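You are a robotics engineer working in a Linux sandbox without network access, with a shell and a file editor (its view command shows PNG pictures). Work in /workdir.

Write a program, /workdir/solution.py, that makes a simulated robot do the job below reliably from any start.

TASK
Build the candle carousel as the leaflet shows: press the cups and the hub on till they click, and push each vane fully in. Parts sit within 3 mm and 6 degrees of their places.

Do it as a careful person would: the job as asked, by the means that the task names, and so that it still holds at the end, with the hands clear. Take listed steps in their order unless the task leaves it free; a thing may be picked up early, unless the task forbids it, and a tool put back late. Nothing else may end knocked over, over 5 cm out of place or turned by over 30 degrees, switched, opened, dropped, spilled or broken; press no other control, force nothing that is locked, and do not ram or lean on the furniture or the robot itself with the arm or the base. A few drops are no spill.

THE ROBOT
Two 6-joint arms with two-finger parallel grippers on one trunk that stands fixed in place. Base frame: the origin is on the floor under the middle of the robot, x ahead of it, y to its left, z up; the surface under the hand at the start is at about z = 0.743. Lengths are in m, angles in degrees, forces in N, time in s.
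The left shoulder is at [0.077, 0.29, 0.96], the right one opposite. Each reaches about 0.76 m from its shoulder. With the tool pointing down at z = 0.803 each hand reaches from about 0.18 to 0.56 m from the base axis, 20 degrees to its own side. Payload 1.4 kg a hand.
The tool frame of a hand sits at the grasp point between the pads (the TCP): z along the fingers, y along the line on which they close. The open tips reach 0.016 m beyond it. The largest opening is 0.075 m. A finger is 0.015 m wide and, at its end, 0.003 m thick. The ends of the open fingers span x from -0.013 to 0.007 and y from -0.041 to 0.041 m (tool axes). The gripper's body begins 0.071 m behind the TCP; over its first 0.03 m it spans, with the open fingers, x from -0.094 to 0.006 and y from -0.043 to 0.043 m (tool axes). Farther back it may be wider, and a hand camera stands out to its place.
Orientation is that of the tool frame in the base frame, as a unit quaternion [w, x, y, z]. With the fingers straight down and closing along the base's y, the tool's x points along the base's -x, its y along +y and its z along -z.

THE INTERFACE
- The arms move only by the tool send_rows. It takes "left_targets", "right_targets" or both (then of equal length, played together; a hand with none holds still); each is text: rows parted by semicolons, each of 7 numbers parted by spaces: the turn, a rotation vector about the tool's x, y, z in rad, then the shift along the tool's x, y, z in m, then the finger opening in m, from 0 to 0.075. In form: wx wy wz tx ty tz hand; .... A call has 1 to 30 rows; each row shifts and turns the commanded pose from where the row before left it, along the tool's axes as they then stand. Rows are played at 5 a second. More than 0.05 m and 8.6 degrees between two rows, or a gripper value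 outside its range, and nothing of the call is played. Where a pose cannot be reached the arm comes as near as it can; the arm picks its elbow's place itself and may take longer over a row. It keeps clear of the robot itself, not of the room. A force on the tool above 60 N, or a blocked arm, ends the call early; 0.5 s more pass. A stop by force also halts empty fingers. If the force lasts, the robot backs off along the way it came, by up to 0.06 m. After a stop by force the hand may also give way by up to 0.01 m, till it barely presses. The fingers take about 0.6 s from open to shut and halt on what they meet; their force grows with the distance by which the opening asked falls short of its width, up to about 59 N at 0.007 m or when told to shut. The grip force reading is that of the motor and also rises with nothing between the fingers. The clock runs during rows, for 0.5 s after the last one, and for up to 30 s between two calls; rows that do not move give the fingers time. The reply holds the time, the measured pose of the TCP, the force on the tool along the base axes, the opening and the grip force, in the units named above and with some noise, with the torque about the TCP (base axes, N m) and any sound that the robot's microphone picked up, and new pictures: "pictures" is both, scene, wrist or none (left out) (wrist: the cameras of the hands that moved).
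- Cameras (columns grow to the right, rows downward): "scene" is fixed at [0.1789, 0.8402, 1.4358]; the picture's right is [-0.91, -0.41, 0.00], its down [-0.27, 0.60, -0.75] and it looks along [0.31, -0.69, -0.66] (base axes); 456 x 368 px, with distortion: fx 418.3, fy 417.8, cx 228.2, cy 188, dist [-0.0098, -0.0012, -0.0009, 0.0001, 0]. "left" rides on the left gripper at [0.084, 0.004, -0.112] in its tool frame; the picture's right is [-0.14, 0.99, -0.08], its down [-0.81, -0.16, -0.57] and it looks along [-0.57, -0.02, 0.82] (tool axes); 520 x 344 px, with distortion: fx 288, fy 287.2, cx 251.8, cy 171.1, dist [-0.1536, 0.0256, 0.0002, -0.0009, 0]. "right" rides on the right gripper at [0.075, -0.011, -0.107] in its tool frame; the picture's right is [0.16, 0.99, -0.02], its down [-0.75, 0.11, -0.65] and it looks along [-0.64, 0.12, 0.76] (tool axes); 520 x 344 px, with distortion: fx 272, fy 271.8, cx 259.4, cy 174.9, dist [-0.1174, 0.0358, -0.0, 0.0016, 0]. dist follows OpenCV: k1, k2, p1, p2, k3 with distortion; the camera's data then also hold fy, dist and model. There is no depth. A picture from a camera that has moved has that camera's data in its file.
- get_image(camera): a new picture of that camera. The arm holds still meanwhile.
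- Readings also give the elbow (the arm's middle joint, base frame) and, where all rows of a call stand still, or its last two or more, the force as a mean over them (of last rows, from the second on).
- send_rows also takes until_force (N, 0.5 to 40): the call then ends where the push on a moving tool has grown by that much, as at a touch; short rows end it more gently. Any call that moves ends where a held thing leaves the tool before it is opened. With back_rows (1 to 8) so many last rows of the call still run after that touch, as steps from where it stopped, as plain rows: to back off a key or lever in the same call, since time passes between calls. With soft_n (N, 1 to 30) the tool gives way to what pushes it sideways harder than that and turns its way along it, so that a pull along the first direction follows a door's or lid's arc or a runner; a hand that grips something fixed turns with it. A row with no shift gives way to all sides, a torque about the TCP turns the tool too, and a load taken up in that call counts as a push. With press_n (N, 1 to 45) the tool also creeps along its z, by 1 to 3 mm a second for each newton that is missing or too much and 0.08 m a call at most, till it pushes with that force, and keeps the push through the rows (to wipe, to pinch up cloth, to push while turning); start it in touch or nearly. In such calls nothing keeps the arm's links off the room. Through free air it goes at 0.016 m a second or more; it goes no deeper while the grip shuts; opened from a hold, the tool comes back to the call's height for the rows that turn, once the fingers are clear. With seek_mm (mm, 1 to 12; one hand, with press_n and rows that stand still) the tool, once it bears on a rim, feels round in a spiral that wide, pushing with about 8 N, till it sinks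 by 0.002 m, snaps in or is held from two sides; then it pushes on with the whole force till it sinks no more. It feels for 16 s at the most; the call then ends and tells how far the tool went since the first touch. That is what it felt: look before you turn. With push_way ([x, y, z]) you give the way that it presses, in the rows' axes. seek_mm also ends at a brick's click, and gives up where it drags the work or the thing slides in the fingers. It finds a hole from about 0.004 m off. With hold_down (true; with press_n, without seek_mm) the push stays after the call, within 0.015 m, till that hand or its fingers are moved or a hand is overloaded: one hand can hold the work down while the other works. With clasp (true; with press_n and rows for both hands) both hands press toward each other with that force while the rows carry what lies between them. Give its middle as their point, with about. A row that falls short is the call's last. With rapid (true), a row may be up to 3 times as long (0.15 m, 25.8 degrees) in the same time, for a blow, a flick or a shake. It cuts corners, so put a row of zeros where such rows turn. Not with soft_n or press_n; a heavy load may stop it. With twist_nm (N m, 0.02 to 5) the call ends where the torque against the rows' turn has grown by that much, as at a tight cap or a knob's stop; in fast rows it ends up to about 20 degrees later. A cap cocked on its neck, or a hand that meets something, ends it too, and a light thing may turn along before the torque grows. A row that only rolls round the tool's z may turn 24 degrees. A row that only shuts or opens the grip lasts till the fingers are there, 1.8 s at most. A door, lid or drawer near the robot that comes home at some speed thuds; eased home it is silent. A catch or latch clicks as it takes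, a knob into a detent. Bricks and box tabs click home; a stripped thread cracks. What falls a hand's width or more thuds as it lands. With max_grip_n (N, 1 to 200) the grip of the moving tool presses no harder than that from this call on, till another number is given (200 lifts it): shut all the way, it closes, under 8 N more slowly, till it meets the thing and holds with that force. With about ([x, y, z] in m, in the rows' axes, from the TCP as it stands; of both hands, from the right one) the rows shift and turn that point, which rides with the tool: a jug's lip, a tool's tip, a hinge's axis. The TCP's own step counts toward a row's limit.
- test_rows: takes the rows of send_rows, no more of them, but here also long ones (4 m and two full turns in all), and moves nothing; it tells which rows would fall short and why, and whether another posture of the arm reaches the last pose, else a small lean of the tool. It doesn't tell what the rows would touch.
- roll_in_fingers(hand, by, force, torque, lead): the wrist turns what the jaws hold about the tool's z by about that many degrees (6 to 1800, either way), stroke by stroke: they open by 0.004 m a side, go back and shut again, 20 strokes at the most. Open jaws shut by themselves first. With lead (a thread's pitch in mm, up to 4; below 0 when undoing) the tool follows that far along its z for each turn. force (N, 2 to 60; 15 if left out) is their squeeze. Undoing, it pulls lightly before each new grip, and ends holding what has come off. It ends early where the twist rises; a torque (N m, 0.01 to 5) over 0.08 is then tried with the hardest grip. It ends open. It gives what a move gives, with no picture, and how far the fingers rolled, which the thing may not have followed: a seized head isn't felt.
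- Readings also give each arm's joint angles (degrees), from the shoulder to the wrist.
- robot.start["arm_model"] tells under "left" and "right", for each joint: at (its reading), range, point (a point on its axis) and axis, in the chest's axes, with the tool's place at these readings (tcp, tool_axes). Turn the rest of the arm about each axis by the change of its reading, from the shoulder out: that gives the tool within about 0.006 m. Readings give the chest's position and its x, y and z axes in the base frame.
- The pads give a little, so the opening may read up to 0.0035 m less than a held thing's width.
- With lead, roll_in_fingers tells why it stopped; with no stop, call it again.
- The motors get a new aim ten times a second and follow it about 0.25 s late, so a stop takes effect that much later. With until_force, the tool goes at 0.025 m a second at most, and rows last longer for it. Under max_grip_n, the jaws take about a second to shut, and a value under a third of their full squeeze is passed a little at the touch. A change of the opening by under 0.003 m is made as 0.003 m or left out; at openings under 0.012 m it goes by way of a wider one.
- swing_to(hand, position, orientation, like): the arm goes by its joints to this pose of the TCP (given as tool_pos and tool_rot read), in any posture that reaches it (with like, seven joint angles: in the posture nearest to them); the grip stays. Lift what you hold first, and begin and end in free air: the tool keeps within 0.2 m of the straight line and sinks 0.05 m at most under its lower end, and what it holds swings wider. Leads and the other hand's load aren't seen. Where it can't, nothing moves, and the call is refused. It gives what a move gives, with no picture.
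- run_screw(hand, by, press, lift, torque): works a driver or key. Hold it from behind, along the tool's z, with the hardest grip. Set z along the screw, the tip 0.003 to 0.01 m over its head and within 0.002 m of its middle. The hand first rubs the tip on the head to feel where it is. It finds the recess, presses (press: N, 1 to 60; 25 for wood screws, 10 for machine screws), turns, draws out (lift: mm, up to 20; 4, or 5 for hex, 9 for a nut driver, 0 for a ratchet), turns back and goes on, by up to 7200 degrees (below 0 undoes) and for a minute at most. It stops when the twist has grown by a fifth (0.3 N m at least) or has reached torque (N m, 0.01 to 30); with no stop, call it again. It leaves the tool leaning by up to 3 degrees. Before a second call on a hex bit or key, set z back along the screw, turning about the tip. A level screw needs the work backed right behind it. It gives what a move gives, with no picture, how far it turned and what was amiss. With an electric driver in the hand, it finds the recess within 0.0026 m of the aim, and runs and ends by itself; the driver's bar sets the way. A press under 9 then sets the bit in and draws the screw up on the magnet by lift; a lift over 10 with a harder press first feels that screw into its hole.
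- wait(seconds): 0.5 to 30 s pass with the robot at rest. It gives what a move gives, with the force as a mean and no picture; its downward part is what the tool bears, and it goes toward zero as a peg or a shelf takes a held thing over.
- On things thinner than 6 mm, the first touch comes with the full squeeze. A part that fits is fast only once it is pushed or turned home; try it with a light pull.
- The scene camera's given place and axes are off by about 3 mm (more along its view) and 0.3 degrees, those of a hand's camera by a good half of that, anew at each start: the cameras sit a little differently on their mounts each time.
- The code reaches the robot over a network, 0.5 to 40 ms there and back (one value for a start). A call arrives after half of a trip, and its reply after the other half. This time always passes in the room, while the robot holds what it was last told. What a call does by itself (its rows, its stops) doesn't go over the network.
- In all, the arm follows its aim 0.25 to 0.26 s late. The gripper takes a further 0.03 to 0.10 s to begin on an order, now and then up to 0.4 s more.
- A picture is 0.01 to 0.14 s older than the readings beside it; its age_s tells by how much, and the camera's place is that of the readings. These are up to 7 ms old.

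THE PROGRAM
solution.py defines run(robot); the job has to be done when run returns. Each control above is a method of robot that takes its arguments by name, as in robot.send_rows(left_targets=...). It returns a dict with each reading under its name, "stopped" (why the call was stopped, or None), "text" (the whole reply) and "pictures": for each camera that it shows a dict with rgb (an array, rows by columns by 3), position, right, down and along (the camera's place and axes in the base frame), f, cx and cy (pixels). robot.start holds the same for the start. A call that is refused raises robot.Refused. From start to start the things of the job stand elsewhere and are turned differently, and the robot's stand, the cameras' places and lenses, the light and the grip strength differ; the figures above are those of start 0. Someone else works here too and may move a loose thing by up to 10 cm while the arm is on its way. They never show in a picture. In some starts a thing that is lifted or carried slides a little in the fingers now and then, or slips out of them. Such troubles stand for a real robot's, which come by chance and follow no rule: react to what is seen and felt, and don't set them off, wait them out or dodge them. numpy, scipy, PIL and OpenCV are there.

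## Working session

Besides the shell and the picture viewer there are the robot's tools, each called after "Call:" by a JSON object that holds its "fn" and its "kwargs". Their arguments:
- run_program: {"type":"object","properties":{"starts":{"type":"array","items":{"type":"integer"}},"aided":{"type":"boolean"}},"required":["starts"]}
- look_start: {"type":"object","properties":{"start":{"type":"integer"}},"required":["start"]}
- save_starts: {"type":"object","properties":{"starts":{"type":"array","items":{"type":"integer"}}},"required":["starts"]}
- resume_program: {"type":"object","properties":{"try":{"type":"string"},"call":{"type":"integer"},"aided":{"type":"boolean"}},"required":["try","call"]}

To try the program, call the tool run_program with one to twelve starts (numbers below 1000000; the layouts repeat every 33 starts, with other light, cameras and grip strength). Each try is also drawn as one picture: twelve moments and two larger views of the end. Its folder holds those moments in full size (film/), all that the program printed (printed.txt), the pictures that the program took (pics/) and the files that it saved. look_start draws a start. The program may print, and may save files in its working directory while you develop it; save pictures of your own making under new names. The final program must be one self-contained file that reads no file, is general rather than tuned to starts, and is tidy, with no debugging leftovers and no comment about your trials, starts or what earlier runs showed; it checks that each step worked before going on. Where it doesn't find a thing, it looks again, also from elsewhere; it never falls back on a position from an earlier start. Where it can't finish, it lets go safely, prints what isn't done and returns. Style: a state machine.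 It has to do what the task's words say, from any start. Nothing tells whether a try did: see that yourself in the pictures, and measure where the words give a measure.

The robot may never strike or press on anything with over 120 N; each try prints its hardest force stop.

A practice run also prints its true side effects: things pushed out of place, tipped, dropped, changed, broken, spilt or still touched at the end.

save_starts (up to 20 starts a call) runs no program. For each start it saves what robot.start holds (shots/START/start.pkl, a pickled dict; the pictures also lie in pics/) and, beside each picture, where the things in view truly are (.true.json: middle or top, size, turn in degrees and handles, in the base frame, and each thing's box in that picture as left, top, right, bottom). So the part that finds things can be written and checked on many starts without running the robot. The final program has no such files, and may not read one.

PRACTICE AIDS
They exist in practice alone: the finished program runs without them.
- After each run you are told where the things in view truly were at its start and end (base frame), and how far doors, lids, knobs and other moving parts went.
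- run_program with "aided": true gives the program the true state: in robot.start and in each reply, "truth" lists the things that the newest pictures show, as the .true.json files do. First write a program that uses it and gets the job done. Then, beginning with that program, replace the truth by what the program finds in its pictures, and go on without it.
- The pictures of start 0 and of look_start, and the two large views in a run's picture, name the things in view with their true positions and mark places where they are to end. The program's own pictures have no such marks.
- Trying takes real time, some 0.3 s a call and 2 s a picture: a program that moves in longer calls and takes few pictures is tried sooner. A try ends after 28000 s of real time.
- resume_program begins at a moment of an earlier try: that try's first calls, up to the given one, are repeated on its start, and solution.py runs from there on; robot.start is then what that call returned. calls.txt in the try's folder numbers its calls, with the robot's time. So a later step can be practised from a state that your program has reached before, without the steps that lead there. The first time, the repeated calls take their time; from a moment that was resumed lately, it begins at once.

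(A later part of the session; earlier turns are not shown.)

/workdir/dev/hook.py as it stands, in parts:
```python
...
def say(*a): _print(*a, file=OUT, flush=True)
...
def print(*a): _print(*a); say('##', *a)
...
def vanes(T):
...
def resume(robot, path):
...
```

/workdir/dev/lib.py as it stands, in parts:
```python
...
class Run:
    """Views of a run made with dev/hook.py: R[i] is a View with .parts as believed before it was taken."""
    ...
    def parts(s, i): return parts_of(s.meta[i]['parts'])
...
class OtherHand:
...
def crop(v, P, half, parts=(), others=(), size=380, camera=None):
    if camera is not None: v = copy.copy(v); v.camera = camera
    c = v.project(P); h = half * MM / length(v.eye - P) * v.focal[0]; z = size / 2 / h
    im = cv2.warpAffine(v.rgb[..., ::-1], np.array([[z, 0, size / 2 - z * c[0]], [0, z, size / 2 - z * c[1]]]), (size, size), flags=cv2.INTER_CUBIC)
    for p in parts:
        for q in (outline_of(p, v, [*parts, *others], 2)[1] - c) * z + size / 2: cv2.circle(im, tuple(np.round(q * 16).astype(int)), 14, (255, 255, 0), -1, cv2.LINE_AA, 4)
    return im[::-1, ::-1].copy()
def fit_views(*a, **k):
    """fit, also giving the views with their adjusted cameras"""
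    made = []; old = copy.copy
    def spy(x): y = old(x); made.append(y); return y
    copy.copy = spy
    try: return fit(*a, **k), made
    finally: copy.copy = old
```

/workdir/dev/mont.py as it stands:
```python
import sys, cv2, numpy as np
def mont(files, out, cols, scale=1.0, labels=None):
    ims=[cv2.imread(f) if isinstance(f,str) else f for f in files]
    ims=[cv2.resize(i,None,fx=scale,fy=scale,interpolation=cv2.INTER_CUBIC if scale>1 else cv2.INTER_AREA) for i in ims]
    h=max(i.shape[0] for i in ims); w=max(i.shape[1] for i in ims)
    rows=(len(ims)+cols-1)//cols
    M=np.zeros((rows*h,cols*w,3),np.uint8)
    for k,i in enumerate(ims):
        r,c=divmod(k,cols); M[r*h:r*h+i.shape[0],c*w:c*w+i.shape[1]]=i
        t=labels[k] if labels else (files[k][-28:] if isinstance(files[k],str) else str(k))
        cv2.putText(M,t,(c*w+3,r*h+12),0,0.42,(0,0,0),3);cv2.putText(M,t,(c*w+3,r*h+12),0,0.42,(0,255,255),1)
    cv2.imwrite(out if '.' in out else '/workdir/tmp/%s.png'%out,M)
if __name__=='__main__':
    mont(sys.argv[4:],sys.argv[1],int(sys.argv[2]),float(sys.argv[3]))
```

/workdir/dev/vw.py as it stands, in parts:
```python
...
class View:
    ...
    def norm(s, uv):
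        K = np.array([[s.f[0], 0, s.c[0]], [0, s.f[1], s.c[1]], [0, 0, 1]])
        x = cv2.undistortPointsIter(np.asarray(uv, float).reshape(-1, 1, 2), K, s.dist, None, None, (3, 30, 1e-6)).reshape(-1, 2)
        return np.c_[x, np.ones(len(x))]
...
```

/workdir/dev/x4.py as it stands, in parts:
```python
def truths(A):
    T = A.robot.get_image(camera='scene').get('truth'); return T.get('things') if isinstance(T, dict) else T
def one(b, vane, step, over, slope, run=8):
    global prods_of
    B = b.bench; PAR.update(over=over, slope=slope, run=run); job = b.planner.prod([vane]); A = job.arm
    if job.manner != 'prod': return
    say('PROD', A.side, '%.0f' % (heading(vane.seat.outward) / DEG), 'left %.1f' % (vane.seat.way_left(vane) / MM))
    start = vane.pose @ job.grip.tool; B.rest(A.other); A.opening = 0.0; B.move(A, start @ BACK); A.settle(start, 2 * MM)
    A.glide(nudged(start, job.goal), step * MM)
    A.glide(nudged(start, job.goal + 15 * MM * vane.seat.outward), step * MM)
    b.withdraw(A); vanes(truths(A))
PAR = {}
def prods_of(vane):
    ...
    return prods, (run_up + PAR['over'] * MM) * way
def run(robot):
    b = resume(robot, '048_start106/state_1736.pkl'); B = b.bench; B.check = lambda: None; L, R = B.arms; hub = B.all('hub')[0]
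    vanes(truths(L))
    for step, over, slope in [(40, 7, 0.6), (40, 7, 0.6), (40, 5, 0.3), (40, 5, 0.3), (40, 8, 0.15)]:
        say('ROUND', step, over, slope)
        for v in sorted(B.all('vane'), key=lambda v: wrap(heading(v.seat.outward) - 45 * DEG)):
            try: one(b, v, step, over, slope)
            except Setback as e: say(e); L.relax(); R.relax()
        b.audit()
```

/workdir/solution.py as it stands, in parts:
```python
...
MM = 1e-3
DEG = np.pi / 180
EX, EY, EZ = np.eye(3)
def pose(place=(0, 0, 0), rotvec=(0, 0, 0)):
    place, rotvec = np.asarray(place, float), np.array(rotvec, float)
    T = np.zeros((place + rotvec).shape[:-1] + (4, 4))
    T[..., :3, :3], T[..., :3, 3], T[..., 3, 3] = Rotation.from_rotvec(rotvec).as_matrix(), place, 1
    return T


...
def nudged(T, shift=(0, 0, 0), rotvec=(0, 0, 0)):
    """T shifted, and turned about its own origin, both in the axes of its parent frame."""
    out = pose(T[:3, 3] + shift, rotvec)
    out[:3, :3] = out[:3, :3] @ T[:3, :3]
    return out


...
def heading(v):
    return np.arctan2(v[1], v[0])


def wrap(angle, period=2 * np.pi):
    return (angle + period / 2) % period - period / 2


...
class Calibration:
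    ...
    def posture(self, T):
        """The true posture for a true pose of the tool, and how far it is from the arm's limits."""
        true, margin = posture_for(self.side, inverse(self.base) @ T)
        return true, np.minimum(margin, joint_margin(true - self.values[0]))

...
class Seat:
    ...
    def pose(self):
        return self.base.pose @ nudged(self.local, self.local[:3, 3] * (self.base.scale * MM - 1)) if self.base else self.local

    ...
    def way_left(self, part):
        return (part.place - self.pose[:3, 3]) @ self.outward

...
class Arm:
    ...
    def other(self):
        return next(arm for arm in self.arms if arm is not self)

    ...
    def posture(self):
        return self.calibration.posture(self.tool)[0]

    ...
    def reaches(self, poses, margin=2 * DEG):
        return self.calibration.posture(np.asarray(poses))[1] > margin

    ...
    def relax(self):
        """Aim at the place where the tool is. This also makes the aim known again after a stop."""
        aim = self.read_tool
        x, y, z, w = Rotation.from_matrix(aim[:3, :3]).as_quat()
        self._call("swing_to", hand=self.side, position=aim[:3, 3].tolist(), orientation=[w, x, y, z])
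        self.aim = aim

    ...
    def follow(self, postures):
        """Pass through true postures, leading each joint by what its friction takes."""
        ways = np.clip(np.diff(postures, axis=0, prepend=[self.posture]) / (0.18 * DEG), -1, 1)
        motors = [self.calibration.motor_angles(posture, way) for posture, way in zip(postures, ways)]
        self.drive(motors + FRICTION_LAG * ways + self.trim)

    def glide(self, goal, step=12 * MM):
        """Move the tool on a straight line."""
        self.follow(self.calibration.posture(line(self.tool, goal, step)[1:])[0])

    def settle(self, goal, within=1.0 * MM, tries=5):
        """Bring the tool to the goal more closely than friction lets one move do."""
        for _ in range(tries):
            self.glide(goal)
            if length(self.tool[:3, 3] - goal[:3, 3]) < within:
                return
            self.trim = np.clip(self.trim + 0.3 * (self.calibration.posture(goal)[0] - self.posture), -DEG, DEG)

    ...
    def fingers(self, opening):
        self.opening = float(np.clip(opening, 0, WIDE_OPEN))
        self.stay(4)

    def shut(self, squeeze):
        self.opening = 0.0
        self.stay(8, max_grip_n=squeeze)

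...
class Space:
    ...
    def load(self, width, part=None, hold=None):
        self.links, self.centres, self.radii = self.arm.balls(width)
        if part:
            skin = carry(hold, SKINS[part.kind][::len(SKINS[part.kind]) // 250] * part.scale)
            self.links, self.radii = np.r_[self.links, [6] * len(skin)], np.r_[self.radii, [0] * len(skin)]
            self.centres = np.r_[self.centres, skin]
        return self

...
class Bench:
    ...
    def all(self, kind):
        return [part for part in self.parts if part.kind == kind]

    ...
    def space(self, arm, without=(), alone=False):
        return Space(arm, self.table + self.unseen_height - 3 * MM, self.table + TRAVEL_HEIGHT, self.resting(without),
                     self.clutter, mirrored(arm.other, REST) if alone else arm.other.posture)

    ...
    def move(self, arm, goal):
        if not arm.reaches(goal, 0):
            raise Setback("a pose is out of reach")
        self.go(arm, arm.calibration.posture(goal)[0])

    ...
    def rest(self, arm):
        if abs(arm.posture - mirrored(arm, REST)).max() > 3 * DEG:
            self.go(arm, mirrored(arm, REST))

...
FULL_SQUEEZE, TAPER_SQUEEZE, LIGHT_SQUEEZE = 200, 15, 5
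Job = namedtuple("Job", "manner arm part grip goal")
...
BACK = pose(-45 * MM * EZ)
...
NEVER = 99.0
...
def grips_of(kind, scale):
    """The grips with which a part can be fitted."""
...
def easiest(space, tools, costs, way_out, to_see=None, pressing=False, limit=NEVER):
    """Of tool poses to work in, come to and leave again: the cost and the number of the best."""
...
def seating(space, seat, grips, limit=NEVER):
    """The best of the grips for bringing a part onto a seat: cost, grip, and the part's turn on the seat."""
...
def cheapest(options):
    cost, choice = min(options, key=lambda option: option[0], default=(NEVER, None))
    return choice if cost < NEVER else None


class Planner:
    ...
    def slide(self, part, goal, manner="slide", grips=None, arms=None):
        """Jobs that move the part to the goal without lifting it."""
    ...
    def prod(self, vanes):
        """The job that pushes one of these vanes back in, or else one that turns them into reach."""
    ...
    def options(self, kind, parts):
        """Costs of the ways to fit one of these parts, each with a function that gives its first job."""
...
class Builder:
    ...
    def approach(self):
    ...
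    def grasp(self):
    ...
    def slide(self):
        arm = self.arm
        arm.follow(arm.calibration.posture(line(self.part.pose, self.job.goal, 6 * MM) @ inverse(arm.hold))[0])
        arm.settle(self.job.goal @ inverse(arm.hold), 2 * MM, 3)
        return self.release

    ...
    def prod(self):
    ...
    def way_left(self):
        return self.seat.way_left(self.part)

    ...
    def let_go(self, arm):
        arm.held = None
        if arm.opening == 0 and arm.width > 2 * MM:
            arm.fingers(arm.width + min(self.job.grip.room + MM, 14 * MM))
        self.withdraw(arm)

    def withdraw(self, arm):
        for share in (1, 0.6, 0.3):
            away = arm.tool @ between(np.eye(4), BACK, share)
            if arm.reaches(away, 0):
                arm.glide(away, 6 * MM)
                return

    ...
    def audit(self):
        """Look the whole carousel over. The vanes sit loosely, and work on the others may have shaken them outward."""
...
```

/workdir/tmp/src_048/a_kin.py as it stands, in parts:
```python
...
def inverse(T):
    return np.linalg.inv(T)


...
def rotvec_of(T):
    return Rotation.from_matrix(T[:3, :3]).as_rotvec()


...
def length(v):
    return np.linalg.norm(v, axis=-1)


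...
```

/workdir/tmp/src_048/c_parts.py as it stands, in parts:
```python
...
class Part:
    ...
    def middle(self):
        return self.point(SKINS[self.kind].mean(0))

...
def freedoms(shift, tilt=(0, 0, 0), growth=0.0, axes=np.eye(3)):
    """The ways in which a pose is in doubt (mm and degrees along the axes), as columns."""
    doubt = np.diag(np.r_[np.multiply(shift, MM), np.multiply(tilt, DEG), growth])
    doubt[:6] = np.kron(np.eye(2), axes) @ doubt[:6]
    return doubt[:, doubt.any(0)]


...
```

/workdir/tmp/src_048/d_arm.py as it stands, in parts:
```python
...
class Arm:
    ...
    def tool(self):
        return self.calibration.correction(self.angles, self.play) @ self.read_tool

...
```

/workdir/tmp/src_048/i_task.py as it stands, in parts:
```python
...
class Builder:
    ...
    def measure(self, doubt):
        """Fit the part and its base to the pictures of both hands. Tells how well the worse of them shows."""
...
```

```bash
cd /workdir && python - <<'EOF'
s = open('dev/x4.py').read()
s = s[:s.index('def one(')] + '''def one(b, vane, over, slope, run=8, only=None, rows=(1, 0)):
    B = b.bench; PAR.update(over=over, slope=slope, run=run); options = []
    for arm in [only] if only else B.arms:
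        prods, stroke = prods_of(vane); tools = vane.pose @ [prod.tool for prod in prods]
        costs = [prod.cost for prod in prods] + NEVER * ~arm.reaches(pose(stroke) @ tools)
        cost, number = easiest(B.space(arm, (), not only).load(0), tools, costs, 0 * EZ)
        options.append((cost, Job("prod", arm, vane, prods[number], stroke)))
    job = cheapest(options)
    if not job: return
    A = job.arm
    say('PROD', A.side, '%.0f' % (heading(vane.seat.outward) / DEG), 'left %.1f' % (vane.seat.way_left(vane) / MM))
    start = vane.pose @ job.grip.tool
    if not only: B.rest(A.other)
    A.opening = 0.0; B.move(A, start @ BACK); A.settle(start, 2 * MM)
    A.follow(A.calibration.posture(np.array([nudged(start, job.goal * k) if k else nudged(start, job.goal + 15 * MM * vane.seat.outward) for k in rows]))[0])
    b.withdraw(A); vanes(truths(A))
''' + s[s.index('PAR = {}'):s.index('def run(')] + '''def run(robot):
    b = resume(robot, '048_start106/state_1736.pkl'); B = b.bench; B.check = lambda: None; L, R = B.arms; hub = B.all('hub')[0]
    vanes(truths(L)); order = lambda: sorted(B.all('vane'), key=lambda v: wrap(heading(v.seat.outward) - 45 * DEG))
    for over, slope, rows in [(7, 0.5, (1, 1, 0)), (8, 0.3, (1, 0)), (5, 0.3, (0.6, 1, 0))]:
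        say('ROUND', over, slope, rows)
        for v in order():
            try: one(b, v, over, slope, rows=rows)
            except Setback as e: say(e); L.relax(); R.relax()
        b.audit()
    for H in (L, R, L, R):
        say('HOLD', H.side)
        try:
            job = cheapest(b.planner.slide(hub, hub.pose, arms=[H])); job = job._replace(grip=job.grip._replace(squeeze=LIGHT_SQUEEZE)); b.job, b.arm, b.part, b.seat = job, H, hub, None
            b.approach(); b.grasp(); H.held = None; say('gripped'); vanes(truths(H))
        except Setback as e: say(e); continue
        for v in order():
            try: one(b, v, 6, 0.3, only=H.other, rows=(1, 1, 0))
            except Setback as e: say(e); H.other.relax()
        try: B.rest(H.other)
        except Setback as e: say(e)
        b.let_go(H); say('released'); vanes(truths(H))
    b.audit()
    v = order()[0]; cost, grip, spin = seating(B.space(R, [v], True), v.seat, grips_of('vane', v.scale)); say('PULL', cost)
    B.rest(L); R.opening = grip.opening + 0.01; T = v.pose @ grip.tool @ pose(3 * MM * EZ); B.move(R, T @ BACK); R.settle(T); R.shut(20); say(R.width); vanes(truths(R))
    for k in (3, 6, 10, 0, -5):
        R.glide(nudged(T, k * MM * v.seat.outward), 1.5 * MM); say('pulled', k, (R.tool - T)[:3, 3] @ v.seat.outward / MM); vanes(truths(R))
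    R.fingers(0.06); b.withdraw(R); vanes(truths(R))
    for w in order()[1:]:
        one(b, w, 6, 0.3, rows=(0.2, 0.4, 0.6, 0.8, 1, 1, 0.9, 0.8, 0))
'''
open('dev/x4.py', 'w').write(s)
EOF
cat src/*.py dev/hook.py dev/x4.py > solution.py
```

```text
(no output)
```

Call:
{"fn": "resume_program", "kwargs": {"try": "048_start106", "call": 1736, "aided": true}}

```text
start 106: the program ran to its end; ended at 2911 s after 330 calls; force stops 0; side effects: none; picture: runs/051_start106/film.png
truly, at the start (base frame, m): carousel foot middle [0.471, 0.018, 0.767], turned -75.0 degrees; carousel spindle middle [0.524, -0.269, 0.829], turned -46.0 degrees; little fir middle [0.498, -0.163, 0.761], turned 50.0 degrees; little fir middle [0.378, -0.345, 0.761], turned -170.0 degrees; little fir middle [0.326, 0.527, 0.761], turned 172.0 degrees; red candle middle [0.327, -0.41, 0.764], turned -50.0 degrees; red candle middle [0.388, 0.47, 0.764], turned -146.0 degrees; red candle middle [0.607, -0.053, 0.764], turned 76.0 degrees; red candle middle [0.646, 0.476, 0.764], turned -123.0 degrees; fan vane middle [0.452, 0.338, 0.748], turned -81.0 degrees; fan vane middle [0.51, 0.347, 0.748], turned -81.0 degrees; fan vane middle [0.568, 0.356, 0.748], turned -81.0 degrees; fan vane middle [0.473, 0.205, 0.748], turned -81.0 degrees; fan vane middle [0.531, 0.214, 0.748], turned -81.0 degrees; fan vane middle [0.59, 0.224, 0.748], turned -81.0 degrees; candle cup middle [0.217, -0.313, 0.745], turned 142.0 degrees
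truly, at the end (base frame, m): carousel foot middle [0.358, -0.048, 0.767], turned -56.0 degrees; carousel spindle middle [0.358, -0.049, 0.851], turned -105.0 degrees; little fir middle [0.319, -0.038, 0.792], turned 14.0 degrees; little fir middle [0.369, -0.088, 0.792], turned 156.0 degrees; little fir middle [0.387, -0.02, 0.792], turned -57.0 degrees; red candle middle [0.441, -0.065, 0.794], turned 32.0 degrees; red candle middle [0.342, -0.131, 0.794], turned 132.0 degrees; red candle middle [0.374, 0.035, 0.794], turned 97.0 degrees; red candle middle [0.275, -0.032, 0.794], turned 151.0 degrees; fan vane middle [0.301, -0.078, 0.946], turned -153.0 degrees; fan vane middle [0.355, -0.118, 0.944], turned -93.0 degrees; fan vane middle [0.304, -0.014, 0.946], turned 147.0 degrees; fan vane middle [0.418, -0.018, 0.945], turned 27.0 degrees; fan vane middle [0.361, 0.015, 0.946], turned 87.0 degrees; fan vane middle [0.414, -0.085, 0.945], turned -33.0 degrees; candle cup middle [0.375, 0.035, 0.762], turned -54.0 degrees
```

```bash
cd /workdir; grep -v "fit \|turn " runs/051_start106/dev.txt | sed 's/true vanes t[0-9]*//' | uniq | cut -c1-230 | awk '/^PROD/{printf "%s ", $0; next} {print}' | sed 's/  */ /g'; tail -5 runs/051_start106/printed.txt
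```

```text
 -164:8.4 -103:1.6 -44:7.3 17:8.2 76:5.5 137:1.7
ROUND 7 0.5 (1, 1, 0)
PROD right -103 left 2.4 -163:8.4 -103:1.4 -43:7.3 17:8.4 77:5.6 137:1.7
PROD right -43 left 8.5 -164:8.8 -104:0.6 -44:1.1 16:8.4 76:5.9 136:1.5
PROD left 17 left 12.3 -164:8.8 -104:0.6 -44:1.1 16:1.1 76:5.9 136:2.9
PROD left 77 left 6.3 -165:9.2 -104:1.1 -45:2.4 16:1.4 76:1.4 136:3.0
PROD left 137 left 2.4 -165:9.0 -105:1.3 -45:3.0 15:2.1 75:1.8 135:1.0
PROD left -163 left 9.9 -166:1.7 -105:1.3 -46:3.8 15:2.1 75:1.7 134:1.6
 audit t2388 c40 [2.4 1.9 5.8 4.6 3.1 2.8][-165.2 -105.2 14.8 -45.2 134.8 74.8]
ROUND 8 0.3 (1, 0)
PROD right -105 left 1.9 -165:1.7 -105:0.8 -45:3.5 15:2.3 75:2.2 135:2.6
PROD right -45 left 4.6 -166:1.8 -105:1.0 -46:2.0 15:3.0 74:2.3 135:2.7
PROD left 15 left 5.8 -166:1.9 -105:1.3 -46:2.1 15:2.9 74:3.0 135:3.3
PROD left 75 left 2.8 -166:2.9 -106:0.4 -46:2.1 15:2.8 74:1.0 135:3.3
PROD left 135 left 3.1 -166:3.5 -106:0.7 -46:2.5 14:3.1 74:1.9 134:1.5
PROD left -165 left 2.4 -166:1.5 -106:1.0 -46:2.6 14:4.0 74:2.6 134:2.0
 audit t2469 c78 [2.6 2. 7.6 4.5 3.4 3. ][-165.6 -105.6 14.4 -45.6 134.4 74.4]
ROUND 5 0.3 (0.6, 1, 0)
PROD right -106 left 2.0 -166:1.5 -106:1.0 -47:3.4 14:4.0 74:2.6 133:2.8
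PROD right -46 left 4.5 -167:2.5 -106:1.3 -47:2.0 14:4.7 73:2.6 134:2.7
PROD left 14 left 7.6 -167:2.8 -107:0.6 -47:2.6 13:2.2 73:2.4 133:3.5
PROD left 74 left 3.0 -167:2.5 -107:0.8 -47:3.6 13:2.5 73:2.4 133:4.0
PROD left 134 left 3.4 -167:3.5 -107:0.9 -47:3.7 13:2.5 73:2.3 133:2.5
PROD left -166 left 2.6 -167:2.1 -107:0.9 -48:4.6 13:3.6 73:2.3 133:2.4
 audit t2552 c116 [3.1 2. 7.8 5.2 3.8 3.6][-167. -107. 13. -47. 133. 73.]
HOLD left
 -167:2.1 -107:0.9 -48:4.6 13:3.6 73:2.3 133:2.4
 approach t2571 c125 miss [ 0.6 -0.1 0.5]
 grasp t2574 c126 width 20.2 of 20.7
gripped
 -167:2.3 -107:0.6 -47:4.3 13:3.6 73:2.6 132:2.6
PROD right -107 left 2.0 -167:2.1 -107:0.7 -47:3.9 13:4.1 73:3.5 134:2.2
PROD right -47 left 5.2 -165:1.9 -105:0.6 -45:3.1 15:5.1 75:4.6 135:4.4
PROD right -167 left 3.1 -165:0.6 -105:0.6 -45:3.4 15:4.4 75:4.4 135:4.1
released
 -165:1.2 -105:1.6 -45:3.6 15:5.8 75:4.6 135:4.6
HOLD right
 -165:1.2 -105:1.6 -45:3.6 15:5.8 75:4.6 135:4.6
 approach t2622 c151 miss [0.3 0.1 0.5]
 grasp t2626 c152 width 20.0 of 20.7
gripped
 -165:1.5 -105:1.4 -45:3.3 15:5.5 75:4.6 135:4.9
PROD left 15 left 7.8 -165:4.7 -104:2.0 -45:3.2 16:2.8 75:5.8 135:5.7
PROD left 75 left 3.6 -164:4.7 -104:3.6 -44:3.8 16:2.1 76:0.9 136:5.9
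PROD left 135 left 3.8 -160:5.7 -101:6.0 -40:8.6 20:2.5 79:0.9 140:0.7
PROD left -165 left 3.1 -156:3.2 -96:6.0 -36:9.9 24:4.7 84:1.4 144:2.0
released
 -157:3.6 -97:5.7 -36:10.6 23:4.8 84:1.8 143:1.9
HOLD left
 -157:3.6 -97:5.7 -36:10.6 23:4.8 84:1.8 143:1.9
 approach t2689 c181 miss [-0.3 -0.8 0.3]
 grasp t2693 c182 width 20.2 of 20.7
gripped
 -156:4.3 -96:6.3 -36:10.8 24:4.5 84:2.1 144:1.9
PROD right -96 left 2.0 -154:4.5 -94:1.3 -34:10.5 26:5.5 86:2.7 145:2.1
PROD right -36 left 5.2 -154:3.8 -93:1.4 -34:2.6 27:5.7 86:2.6 146:1.7
PROD right -156 left 3.1 -153:0.6 -93:1.7 -33:3.3 27:6.2 87:3.2 147:2.1
released
 -153:1.1 -94:0.8 -33:2.9 27:6.6 86:3.1 147:3.1
HOLD right
 -153:1.1 -94:0.8 -33:2.9 27:6.6 86:3.1 147:3.1
 approach t2737 c205 miss [ 0.7 -0.3 0.1]
 grasp t2741 c206 width 20.2 of 20.7
gripped
 -153:1.2 -93:1.8 -33:2.8 27:7.0 87:3.1 147:2.6
PROD left 27 left 7.8 -153:3.6 -93:1.4 -33:2.7 27:1.4 87:3.4 147:2.7
PROD left 87 left 3.6 -152:4.3 -93:2.3 -33:3.3 28:1.2 87:0.5 147:3.0
PROD left 147 left 3.8 -152:3.9 -91:3.6 -31:4.3 28:1.2 89:1.1 149:1.2
PROD left -153 left 3.1 -149:1.8 -89:4.1 -29:5.5 31:4.5 90:1.6 151:0.6
released
 -150:2.6 -90:3.8 -29:6.6 30:4.9 90:1.9 151:0.8
 audit t2824 c241 [3.4 5.5 6.1 7.8 2.4 2.9][-149. -89. 31. -29. 151. 91.]
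PULL -1.1689809771541013
0.0405
 -149:2.7 -89:4.1 -30:6.8 31:5.3 90:1.6 151:1.9
pulled 3 1.9896225974530235
 -149:3.1 -90:5.6 -29:6.4 31:6.3 90:3.1 151:3.2
pulled 6 5.304614760616756
 -149:3.4 -89:9.2 -29:7.1 31:6.5 91:2.5 151:2.9
pulled 10 9.718732859665055
 -148:4.2 -89:13.8 -28:6.4 31:7.1 91:2.9 151:3.6
pulled 0 1.802730671923959
 -149:5.4 -89:9.2 -29:6.5 31:6.8 91:3.5 151:4.0
pulled -5 0.2433233139895334
 -149:5.8 -89:7.8 -29:7.0 31:8.0 91:4.9 151:4.9
PROD right -29 left 7.8 -150:7.2 -90:9.0 -30:2.3 30:8.4 90:4.7 150:5.6
PROD left 31 left 6.1 -151:7.7 -90:8.1 -31:2.7 29:2.8 90:5.6 149:5.3
PROD left 91 left 2.9 -152:7.6 -92:8.1 -32:4.2 28:4.2 88:1.6 148:5.4
PROD left 151 left 2.4 -153:7.9 -93:8.3 -33:5.0 27:4.7 87:1.5 147:1.2
PROD right -149 left 3.4 -153:2.4 -93:7.6 -33:5.0 27:5.7 87:2.2 147:2.6
```

```bash
cd /workdir
cat > dev/vv.py <<'EOF'
import sys,re
sq=lambda s: re.sub(r'\[ ','[',re.sub(' +',' ',s.strip()))
for run in sys.argv[1:]:
    kind=None; cur=None
    for l in open(f'/workdir/runs/{run}/dev.txt'):
        if 'JOB' in l: w=l.split('JOB')[1].split(); kind=w[2]; side=w[1][0]; pitch=w[-3]
        if kind!='vane': continue
        if l.startswith('  align'): cur=[run[-7:].split('t')[-1],side,pitch,l.split()[2],sq(l.split('rel')[1])]
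        elif cur and 'seen rel' in l: cur.append('| '+sq(l.split('rel')[1]))
        elif cur and (l.startswith('  insert_vane') or l.startswith('## S')): print(*cur); cur=None
EOF
python dev/vv.py 048_start99 048_start100 048_start104 048_start106
```

```text
99 l 16 c935 [21.8 0.3 0.2] [0.2 0.1 -0. ] | [11.9 0.1 0.2] [0. -0.2 -0.1] | [1.4 0.2 -0.2] [0.5 -0.1 -0.5]
99 l 32 c991 [22. -0.4 0.2] [-0.1 -0. 0.1] | [13.9 0.2 0.1] [0.2 -0.1 -0. ] | [1. 0.4 -0.2] [0.7 -0.1 0. ]
99 l 8 c1079 [22.5 -0. -0.4] [-0.2 -0. -0.1] | [12.8 -0.1 -2.8] [-0.8 -1.8 -0.3] | [8.6 0.2 -2.3] [-0.2 -1.7 -0.7]
99 l 8 c1114 [22.6 0.2 0.6] [0.1 0.1 -0.2] | [11.8 0.1 -2.6] [-0.2 -1.8 -1. ] | [7.6 0.2 -0.7] [-1. -0.6 -1. ]
99 l 8 c1162 [30.8 2.4 -0.9] [0.9 -1.8 0.5] | [30.2 9.3 -8.6] [1.3 2.6 11. ]
99 l 16 c1296 [22. -0.3 0.4] [-0. 0.2 -0. ] | [13.1 -0.4 -0.7] [-0.1 -0.4 0. ] | [2.7 0.4 -0.8] [-0. -1. -1.6]
99 l 8 c1383 [22.6 0.2 -0.1] [0. 0. -0.1] | [14.5 0.2 -2.3] [0.7 -3.1 -1. ] | [2.1 0.3 -1.6] [0.5 -0.4 -0.3]
99 l 8 c1476 [22.5 1.4 0.3] [0.3 -0.1 0.1] | [20.3 2. -1.3] [1.7 -1.7 -1.1]
99 l 8 c1501 [22.8 -0.2 -0.4] [-0. -0. -0.] | [19.5 0.2 -2.2] [1.1 -2.8 -0.7]
99 l 8 c1529 [22.7 -0.3 -0.4] [-0.1 -0. 0.1] | [21.3 -0.8 -3. ] [0.2 -1.7 -0.8]
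99 l 8 c1552 [22.7 0.1 0.1] [-0. -0.2 0.1] | [19.9 0.5 -3.2] [0.8 -3.8 -0.9]
99 r 8 c1616 [21.8 0.8 1. ] [0. 0. -0.] | [19.7 0.6 -2.6] [-0.1 -2.7 0.1]
99 r 8 c1643 [22.2 -0.6 -0.6] [-0.1 0.1 0.1] | [18.3 -0.2 -2.8] [-0.4 -2.9 0.3]
99 r 8 c1670 [22.9 0.2 -0.4] [-0.1 -0.1 -0.1] | [19.8 0.2 -2.8] [-0.1 -3.2 0.1]
99 r 8 c1697 [22.8 -0.2 0. ] [-0.1 -0. -0. ] | [18.8 0.1 -1.9] [-0.2 -2.3 -0.3]
99 r 8 c1757 [22.7 -0.6 -0.3] [-0.2 -0.1 0.2] | [18.8 0.4 -1. ] [-0.3 -0.8 0.5]
99 r 8 c1783 [22.4 -0.1 0.3] [-0.1 0.1 -0. ] | [16.9 0.1 -2.2] [-0.3 -2.5 -0.3] | [2.2 -0.1 -2.5] [-0.4 -1.7 -0.8]
99 l 24 c1884 [23. 0.5 0.5] [0. 0. -0.1] | [20.4 0.4 0.4] [1. -0.6 0.8]
99 l 24 c1915 [22.2 0.6 0.3] [0.1 0.1 0. ] | [13.2 -0.6 -0.5] [1. -0.6 1.6] | [3.8 -0.5 -0.4] [0.2 -0.2 -0.5]
100 l 16 c929 [23.5 -1. -0.1] [-0.1 -0.1 0.2] | [20. -0.6 -0.3] [0.2 0.3 0.5]
100 l 16 c956 [22.6 -0. 0.9] [-0. 0.1 0.1] | [19.5 -0.3 -0.1] [0.4 0.2 -0.5]
100 l 16 c984 [23.1 -0.1 0.4] [-0. 0.1 0.1] | [19.3 0.8 -0. ] [0.5 -1. -2. ]
100 l 16 c1008 [23.3 0.1 0.7] [-0. 0.1 -0.1] | [14. 0. -0.1] [0.1 -0.3 -0.3] | [2.2 0.3 -0.3] [0. -0.1 -0.1]
100 l 0 c1067 [23.1 -0.1 -0.1] [-0. -0. -0.] | [20.9 -0.7 -0. ] [-0.3 -1. -1.2]
100 l 0 c1101 [23.6 0.4 -0.2] [0.1 -0. -0. ] | [13.9 0.5 -0.5] [-0.1 -0.2 -0.6] | [3.5 0.4 -0.5] [1.3 -3.1 -0. ]
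100 l 16 c1200 [23.8 -0.1 0.1] [-0.1 -0. 0.1] | [20. -0.5 -0.7] [0.1 -0.1 -0.1]
100 l 16 c1226 [23.4 -0.1 0.5] [-0.1 0. -0. ] | [12.4 0.1 -0.9] [-0.1 -0.6 -0.6] | [1.6 0.1 -0.8] [0.6 0.1 0.1]
100 l 24 c1343 [23.2 0.5 0.6] [0. 0.1 -0.3] | [21.4 0.4 -2.2] [0.3 -0.8 -0.2]
100 l 24 c1368 [23.3 -0.3 0.4] [-0.1 0.1 0.2] | [14.1 -0.2 -0.3] [-0.1 -0.1 0.1] | [1.4 -0.1 -0.2] [0.2 0.5 0.3]
100 l 24 c1478 [23.7 -0.6 -0.1] [0.1 -0. 0.2] | [15.2 0. -0.2] [0.4 -0.2 0.3] | [2.6 0.2 -0.5] [0.4 0.3 0.4]
100 l 24 c1659 [24.6 -1.1 -1.6] [0.1 -0.2 0.2] | [15.9 0.5 -0.1] [0.1 -0.2 -0.7] | [2. 0.4 -0.7] [0.9 -0.3 0.3]
104 l 16 c1059 [22.3 0. -0.6] [0. -0.1 -0.1] | [20.1 -1.8 -3.3] [0.3 -0.9 -0.9]
104 l 16 c1086 [21.1 0.7 0.9] [0. 0.1 -0. ] | [11.5 0.1 -0.2] [0.2 -0.2 -0.3] | [1.2 0.1 -0.2] [0.6 -0.1 -0.2]
104 l 24 c1164 [21.9 -0.6 -0.8] [-0.1 -0.2 0.2] | [12.6 -0.5 0. ] [0.1 -0.1 0.5] | [1.6 0.2 -0.5] [0.1 0.2 -0.4]
104 l 8 c1262 [22. 0.2 -0.2] [0. 0. -0.1] | [13.2 0. 0.1] [0.1 -0.4 -0.6] | [1.7 -0.3 -0.2] [-0.1 -0.5 -0.3]
104 l 24 c1401 [22.1 -0.4 -0.4] [-0.1 0.1 0. ] | [13.1 0.2 -0. ] [0.1 -1. -2. ] | [1.8 0.5 -0.3] [0.1 -0.3 -0.6]
106 l 0 c1068 [22.1 -0.5 -0.1] [-0.2 -0. 0.1] | [19.1 -0.7 -0.4] [-0.5 -0.3 0.1]
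106 l 0 c1091 [21.8 -0.6 0.5] [-0.1 0.2 0.1] | [12.8 0.1 -0.7] [0. -0.2 0.4] | [1.8 0.2 -0.9] [-0.1 -0.6 -1. ]
106 l 0 c1172 [22. 0.4 -0.5] [0. -0. -0.2] | [12.9 0.4 -0.4] [0. -0.1 0. ] | [1.7 0.5 -0.2] [-0.2 0.3 -0.3]
106 l 16 c1271 [22.5 0.7 -0.3] [-0. -0.1 -0.2] | [12.5 -0.1 -0.8] [-0. 0.6 1.1] | [1.3 0.2 -0.8] [0.1 0.1 0.2]
106 l 16 c1361 [21.9 -0. -0. ] [-0.1 0.1 -0. ] | [10.5 -2.3 1.4] [0.5 2.4 0.5] | [11.1 -2.4 -2.5] [1.6 -1.4 1.4]
106 l 16 c1390 [21.8 -0.6 -0.2] [0.1 0. 0.2] | [17.1 0. 0.1] [0.1 0.1 0.9] | [2.2 0.1 -0.6] [0.9 -0.5 0.3]
106 l 16 c1526 [21.8 -0.2 -0.7] [-0. -0.1 0. ] | [14.8 -0.1 -0.1] [0.3 0.3 0.1] | [2.2 0.1 -0.4] [0.3 0.2 0.7]
106 l 16 c1673 [21.6 -0.2 0.2] [-0.1 0.1 -0. ] | [15.7 -0.1 -3.4] [0.1 -2.9 0.7] | [9.1 0. 0. ] [0.1 1.6 1.5]
106 l 16 c1705 [22.8 0.2 0.1] [-0. -0.1 -0.1] | [12.6 -0.2 0. ] [-0. -0.1 0.1] | [2.5 0.1 -0.3] [0. -0.2 0.5]
```

```bash
cd /workdir && awk '/^choose.*c14[0-9][0-9] JOB carry/{f=1} f' runs/048_start99/dev.txt | grep -v "true vanes" | head -48 | sed 's/  */ /g' | cut -c1-200; cat dev/zoom.py
```

```text
choose t1745 c1433 JOB carry left vane [434.3 514.1 756.6] -> [441.9 42.1 960.1] pitch 8 cost 0.7
 fit confirm [349] vane 0.79 [-1.2 -0.3 0.5] [ 0. 0. -0.]
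 fit confirm [349, 350] vane 0.81 [-1.4 -0.1 0.1] [ 0. 0. -0.1]
 fit confirm [349, 350, 351] vane 0.81 [-0.2 -0.1 -0. ] [ 0. 0. -0.]
 approach t1764 c1447 miss [-0.7 -0.3 -0.2]
 grasp t1767 c1449 width 41.0 of 41.3
 lift t1770 c1451 
 fit check_hold [352] vane 0.49 [-1. -1.2 -1.1] [-2.2 -0.1 0.4]
 fit check_hold [352] vane 0.50 [-1. -2.4 -1.4] [-3.3 -0.1 0.4]
 fit check_hold [352] vane 0.46 [-1. 2. 17.5] [1. 0. 0.7]
 fit check_hold [352] vane 0.14 [ 1.1 -11.1 6.5] [15.8 -0.1 -0.8]
 carry t1777 c1454 hold [ 1.2 1.3 -6.5] [ 0.1 2.3 -0.4]
 fit check_hold [353, 354] vane 0.63 [-0.2 2.1 1.9] [ 1.7 -1.1 1.4]
 fit check_hold [353, 354] vane 0.63 [-0. 2.3 1.9] [ 1.8 -1.2 1.4]
 fit check_hold [353, 354] vane 0.26 [-5.4 4.4 13.5] [ 2.6 -0.3 -2. ]
 fit check_hold [353, 354] vane 0.16 [ 7.3 -4.7 -8.1] [ 1.1 -0.9 -0.4]
 turn hub 0.2
 fit sight [353, 354] hub 0.88 [-0.1 -0.4 -0.2] [ 0. 0. -0.1]
 sight t1783 c1459 rel [49.2 -0.9 2.4] [-0.2 2.3 -0.6]
 fit measure [355, 356] hub 0.83 [ 0.3 0.4 -0.3] [-0. -0. 0.2] vane 0.64 [ 0.3 -0.5 0.4] [ 0.1 -0.2 0.1]
 seen rel [31.2 -0.2 0.7] [ 0. 0.5 -0.3]
 fit measure [357, 358] hub 0.84 [ 0.6 0.5 -0.3] [-0. 0. -0.2] vane 0.65 [ 0.1 -0.5 -0.3] [-0. 0.3 -0. ]
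 seen rel [25.2 0.1 0.5] [-0.2 0.1 0.1]
 align t1793 c1476 rel [22.5 1.4 0.3] [ 0.3 -0.1 0.1]
 fit measure [359, 360] hub 0.81 [0.9 1.1 0.7] [-0. 0. 0.6] vane 0.64 [ 0.7 -0.5 -0.3] [-0.7 -1. -0.4]
 seen rel [20.3 2. -1.3] [ 1.7 -1.7 -1.1]
 insert_vane t1797 c1481 rel [20.3 2. -1.3] [ 1.7 -1.7 -1.1]
## The vane did not go home; trying again.
 back_out t1801 c1482 
 fit check_hold [361, 362] vane 0.59 [-1.3 1.2 -0.1] [-0.2 0.6 0.4]
 fit check_hold [361, 362] vane 0.59 [-1.3 1.3 -0.1] [-0.2 0.6 0.5]
 fit check_hold [361, 362] vane 0.32 [-6. 3.9 13.7] [ 0.3 0.2 -0.5]
 fit check_hold [361, 362] vane 0.20 [ 0.1 -4.4 -7.6] [-4.9 1.1 -1. ]
 turn hub 0.6
 fit sight [361, 362] hub 0.89 [-0.4 -1. -0.2] [-0. 0. 0.2]
 sight t1803 c1487 rel [49.2 -0.3 -0.6] [ 1.3 -2.7 -1. ]
 fit measure [363, 364] hub 0.89 [0.4 0.7 0. ] [-0. 0. -0.1] vane 0.68 [ 0.1 -0.8 -0. ] [0.6 0.1 0.2]
 seen rel [33.8 0.2 -0.9] [-0.4 0.4 -0. ]
 fit measure [365, 366] hub 0.85 [ 0.1 -0.1 -0.2] [ 0. 0. -0.2] vane 0.66 [0.6 0. 0.3] [ 0.2 -0. -0.3]
 seen rel [24.1 -0.2 -0.7] [-0.3 0.1 -0.1]
 align t1812 c1501 rel [22.8 -0.2 -0.4] [-0. -0. -0.]
 fit measure [367, 368] hub 0.76 [2. 1.7 0.4] [ 0. -0. 0.5] vane 0.65 [ 1. -0.8 -1.5] [-1.4 -0.2 -0.9]
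 seen rel [19.5 0.2 -2.2] [ 1.1 -2.8 -0.7]
 insert_vane t1815 c1506 rel [19.5 0.2 -2.2] [ 1.1 -2.8 -0.7]
## The vane did not go home; trying again.
 back_out t1819 c1507 
 fit check_hold [369, 370] vane 0.61 [-0.8 1. 0.3] [0.6 0.3 0.4]
 fit check_hold [369, 370] vane 0.61 [-0.8 0.9 0.5] [0.8 0.5 0.3]
from lib import *
# zoom.py RUN out x y z half cols i j k ...: crops about a point (mm), with overlay of the parts as believed after the view pair
R=Run(sys.argv[1]); P=np.array(sys.argv[3:6],float)*MM; half=float(sys.argv[6]); ids=sys.argv[8:]; ims=[]
for a in ids:
    i,_,k=a.partition(':'); i=int(i); v=R[i]; c=v.project(P); h=half*MM/length(v.eye-P)*v.focal[0]; z=190/h
    im=cv2.warpAffine(v.rgb[...,::-1],np.array([[z,0,190-z*c[0]],[0,z,190-z*c[1]]]),(380,380),flags=cv2.INTER_CUBIC)
    parts=parts_of(v.after) if k=='a' else R.parts(int(k)) if k else []
    for p in parts:
        for q in (outline_of(p,v,parts,2)[1]-c)*z+190: cv2.circle(im,tuple(np.round(q*16).astype(int)),14,(255,255,0),-1,cv2.LINE_AA,4)
    ims.append(im[::-1,::-1].copy())
mont(ims,sys.argv[2],int(sys.argv[7]),1,ids)
```

```bash
cd /workdir/dev && cat > mv.py <<'EOF'
from lib import *
# mv.py RUN kind half doubt i[,j] ...: redo 'measure' on these views; crops about the seat's mouth, without and with overlay
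R = Run(sys.argv[1]); kind = sys.argv[2]; half, doubt = float(sys.argv[3]), float(sys.argv[4]); ims = []; names = []
for a in sys.argv[5:]:
    ids = [int(x) for x in a.split(',')]; V = [R[i] for i in ids]; P = R.parts(ids[0])
    part = min((p for p in P if p.kind == kind and not p.seat), key=lambda p: length(p.middle() - V[0].tool[:3, 3]))
    seat = min((s for p in P for s in p.seats if s.kind == kind), key=lambda s: length(s.mouth - part.place))
    s, W = fit_views({seat.base: freedoms((doubt, doubt, 1), (0, 0, doubt)), part: freedoms([doubt] * 3, [doubt] * 3)}, V, P + [OtherHand(V)], 1.5 * MM)
    D = inverse(seat.pose) @ part.pose; print(a, np.array(s), D[:3, 3] * 1000, rotvec_of(D) / DEG)
    c = (seat.mouth + part.middle()) / 2 if half > 30 else seat.mouth
    for i, w in zip(ids, W): ims += [crop(w, c, half), crop(w, c, half, [part, seat.base], P + [OtherHand(V)])]; names += [str(i), '']
mont(ims, 'b', 4, 1, names)
EOF
OMP_NUM_THREADS=1 python mv.py 048_start99 vane 70 1.5 365,366 367,368
```

```text
365,366 [0.85 0.66] [24.08 -0.2  -0.65] [-0.31  0.06 -0.14]
367,368 [0.76 0.66] [19.15  0.19 -2.3 ] [ 0.97 -2.77 -0.71]
```

View /workdir/tmp/b.png

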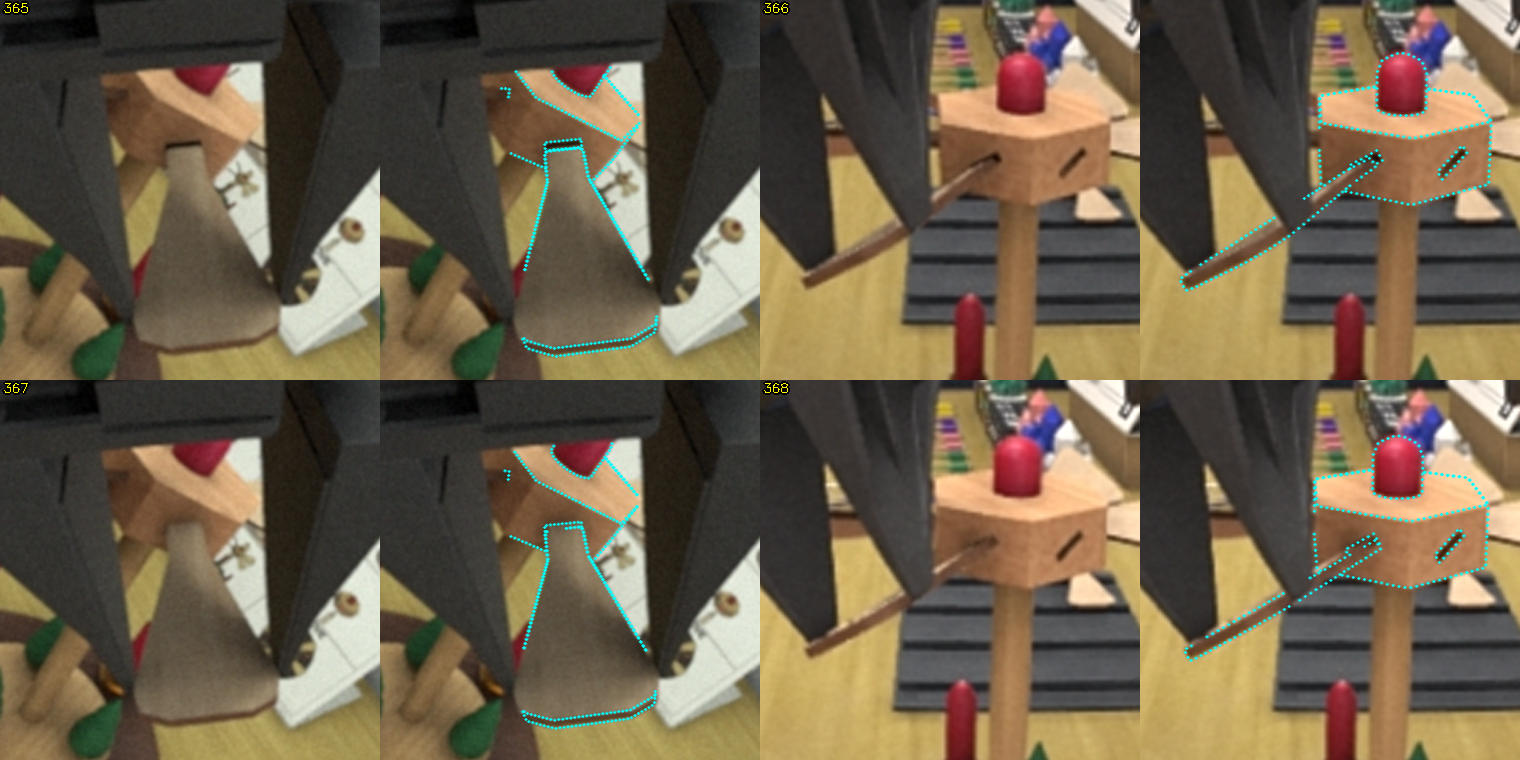

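```bash
cd /workdir/dev && cat > _q.py <<'EOF'
import numpy as np
rng=np.random.default_rng(0)
def sim(path, cap, err, Lr, N=3000):
    a=rng.uniform(0,6.28,N); hole=err*np.c_[np.cos(a),np.sin(a)]; L=rng.uniform(*Lr,N); p=np.zeros((N,2)); aim=np.zeros((N,2)); got=np.zeros(N,bool); prev=np.zeros((N,2)); far=np.zeros(N)
    for k,q in enumerate(path):
        q=q+rng.normal(0,.5,(N,2))
        for s in range(10):
            aim+=(prev+(q-prev)*(s+1)/10-aim)*0.15
            d=aim-p; n=np.linalg.norm(d,axis=1); p+=d*(np.maximum(n-L,0)/np.maximum(n,1e-9))[:,None]
            got|=np.linalg.norm(p-hole,axis=1)<cap; far=np.maximum(far,np.linalg.norm(p-hole,axis=1)*~got)
        prev=q
    return got.mean()
def ros(n,A0,A1,w,f): k=np.arange(n); return (np.linspace(A0,A1,n)*np.sin(w*k))[:,None]*np.c_[np.cos(f*k),np.sin(f*k)]
def spi(n,A0,A1,w): k=np.arange(n); return np.linspace(A0,A1,n)[:,None]*np.c_[np.cos(w*k),np.sin(w*k)]
for name,p in [('ros30',ros(30,4,10,.9,.15)),('ros45',ros(45,4,10,.8,.13)),('ros45b',ros(45,4,10,.8,.2)),('ros60',ros(60,3,10,.8,.13)),('spi30',spi(30,2,10,.9)),('spi45',spi(45,2,10,.8)),('spi60',spi(60,1,10,.8))]:
    print(name,[[round(sim(p,0.9,e,L),2) for e in (1.5,2.5,3.5)] for L in ((0.5,2),(2,4),(4,7))])
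EOF
python _q.py
```

```text
ros30 [[np.float64(1.0), np.float64(0.9), np.float64(0.66)], [np.float64(1.0), np.float64(0.72), np.float64(0.33)], [np.float64(0.63), np.float64(0.19), np.float64(0.03)]]
ros45 [[np.float64(1.0), np.float64(0.97), np.float64(0.84)], [np.float64(1.0), np.float64(0.89), np.float64(0.52)], [np.float64(0.83), np.float64(0.34), np.float64(0.09)]]
ros45b [[np.float64(1.0), np.float64(0.98), np.float64(0.85)], [np.float64(1.0), np.float64(0.93), np.float64(0.53)], [np.float64(0.84), np.float64(0.36), np.float64(0.1)]]
ros60 [[np.float64(1.0), np.float64(1.0), np.float64(0.91)], [np.float64(1.0), np.float64(0.93), np.float64(0.59)], [np.float64(0.86), np.float64(0.38), np.float64(0.12)]]
spi30 [[np.float64(0.69), np.float64(0.89), np.float64(0.92)], [np.float64(0.61), np.float64(0.66), np.float64(0.79)], [np.float64(0.52), np.float64(0.48), np.float64(0.48)]]
spi45 [[np.float64(0.83), np.float64(0.97), np.float64(0.98)], [np.float64(0.74), np.float64(0.82), np.float64(0.92)], [np.float64(0.62), np.float64(0.6), np.float64(0.69)]]
spi60 [[np.float64(0.97), np.float64(0.99), np.float64(0.99)], [np.float64(0.83), np.float64(0.89), np.float64(0.97)], [np.float64(0.69), np.float64(0.69), np.float64(0.81)]]
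```

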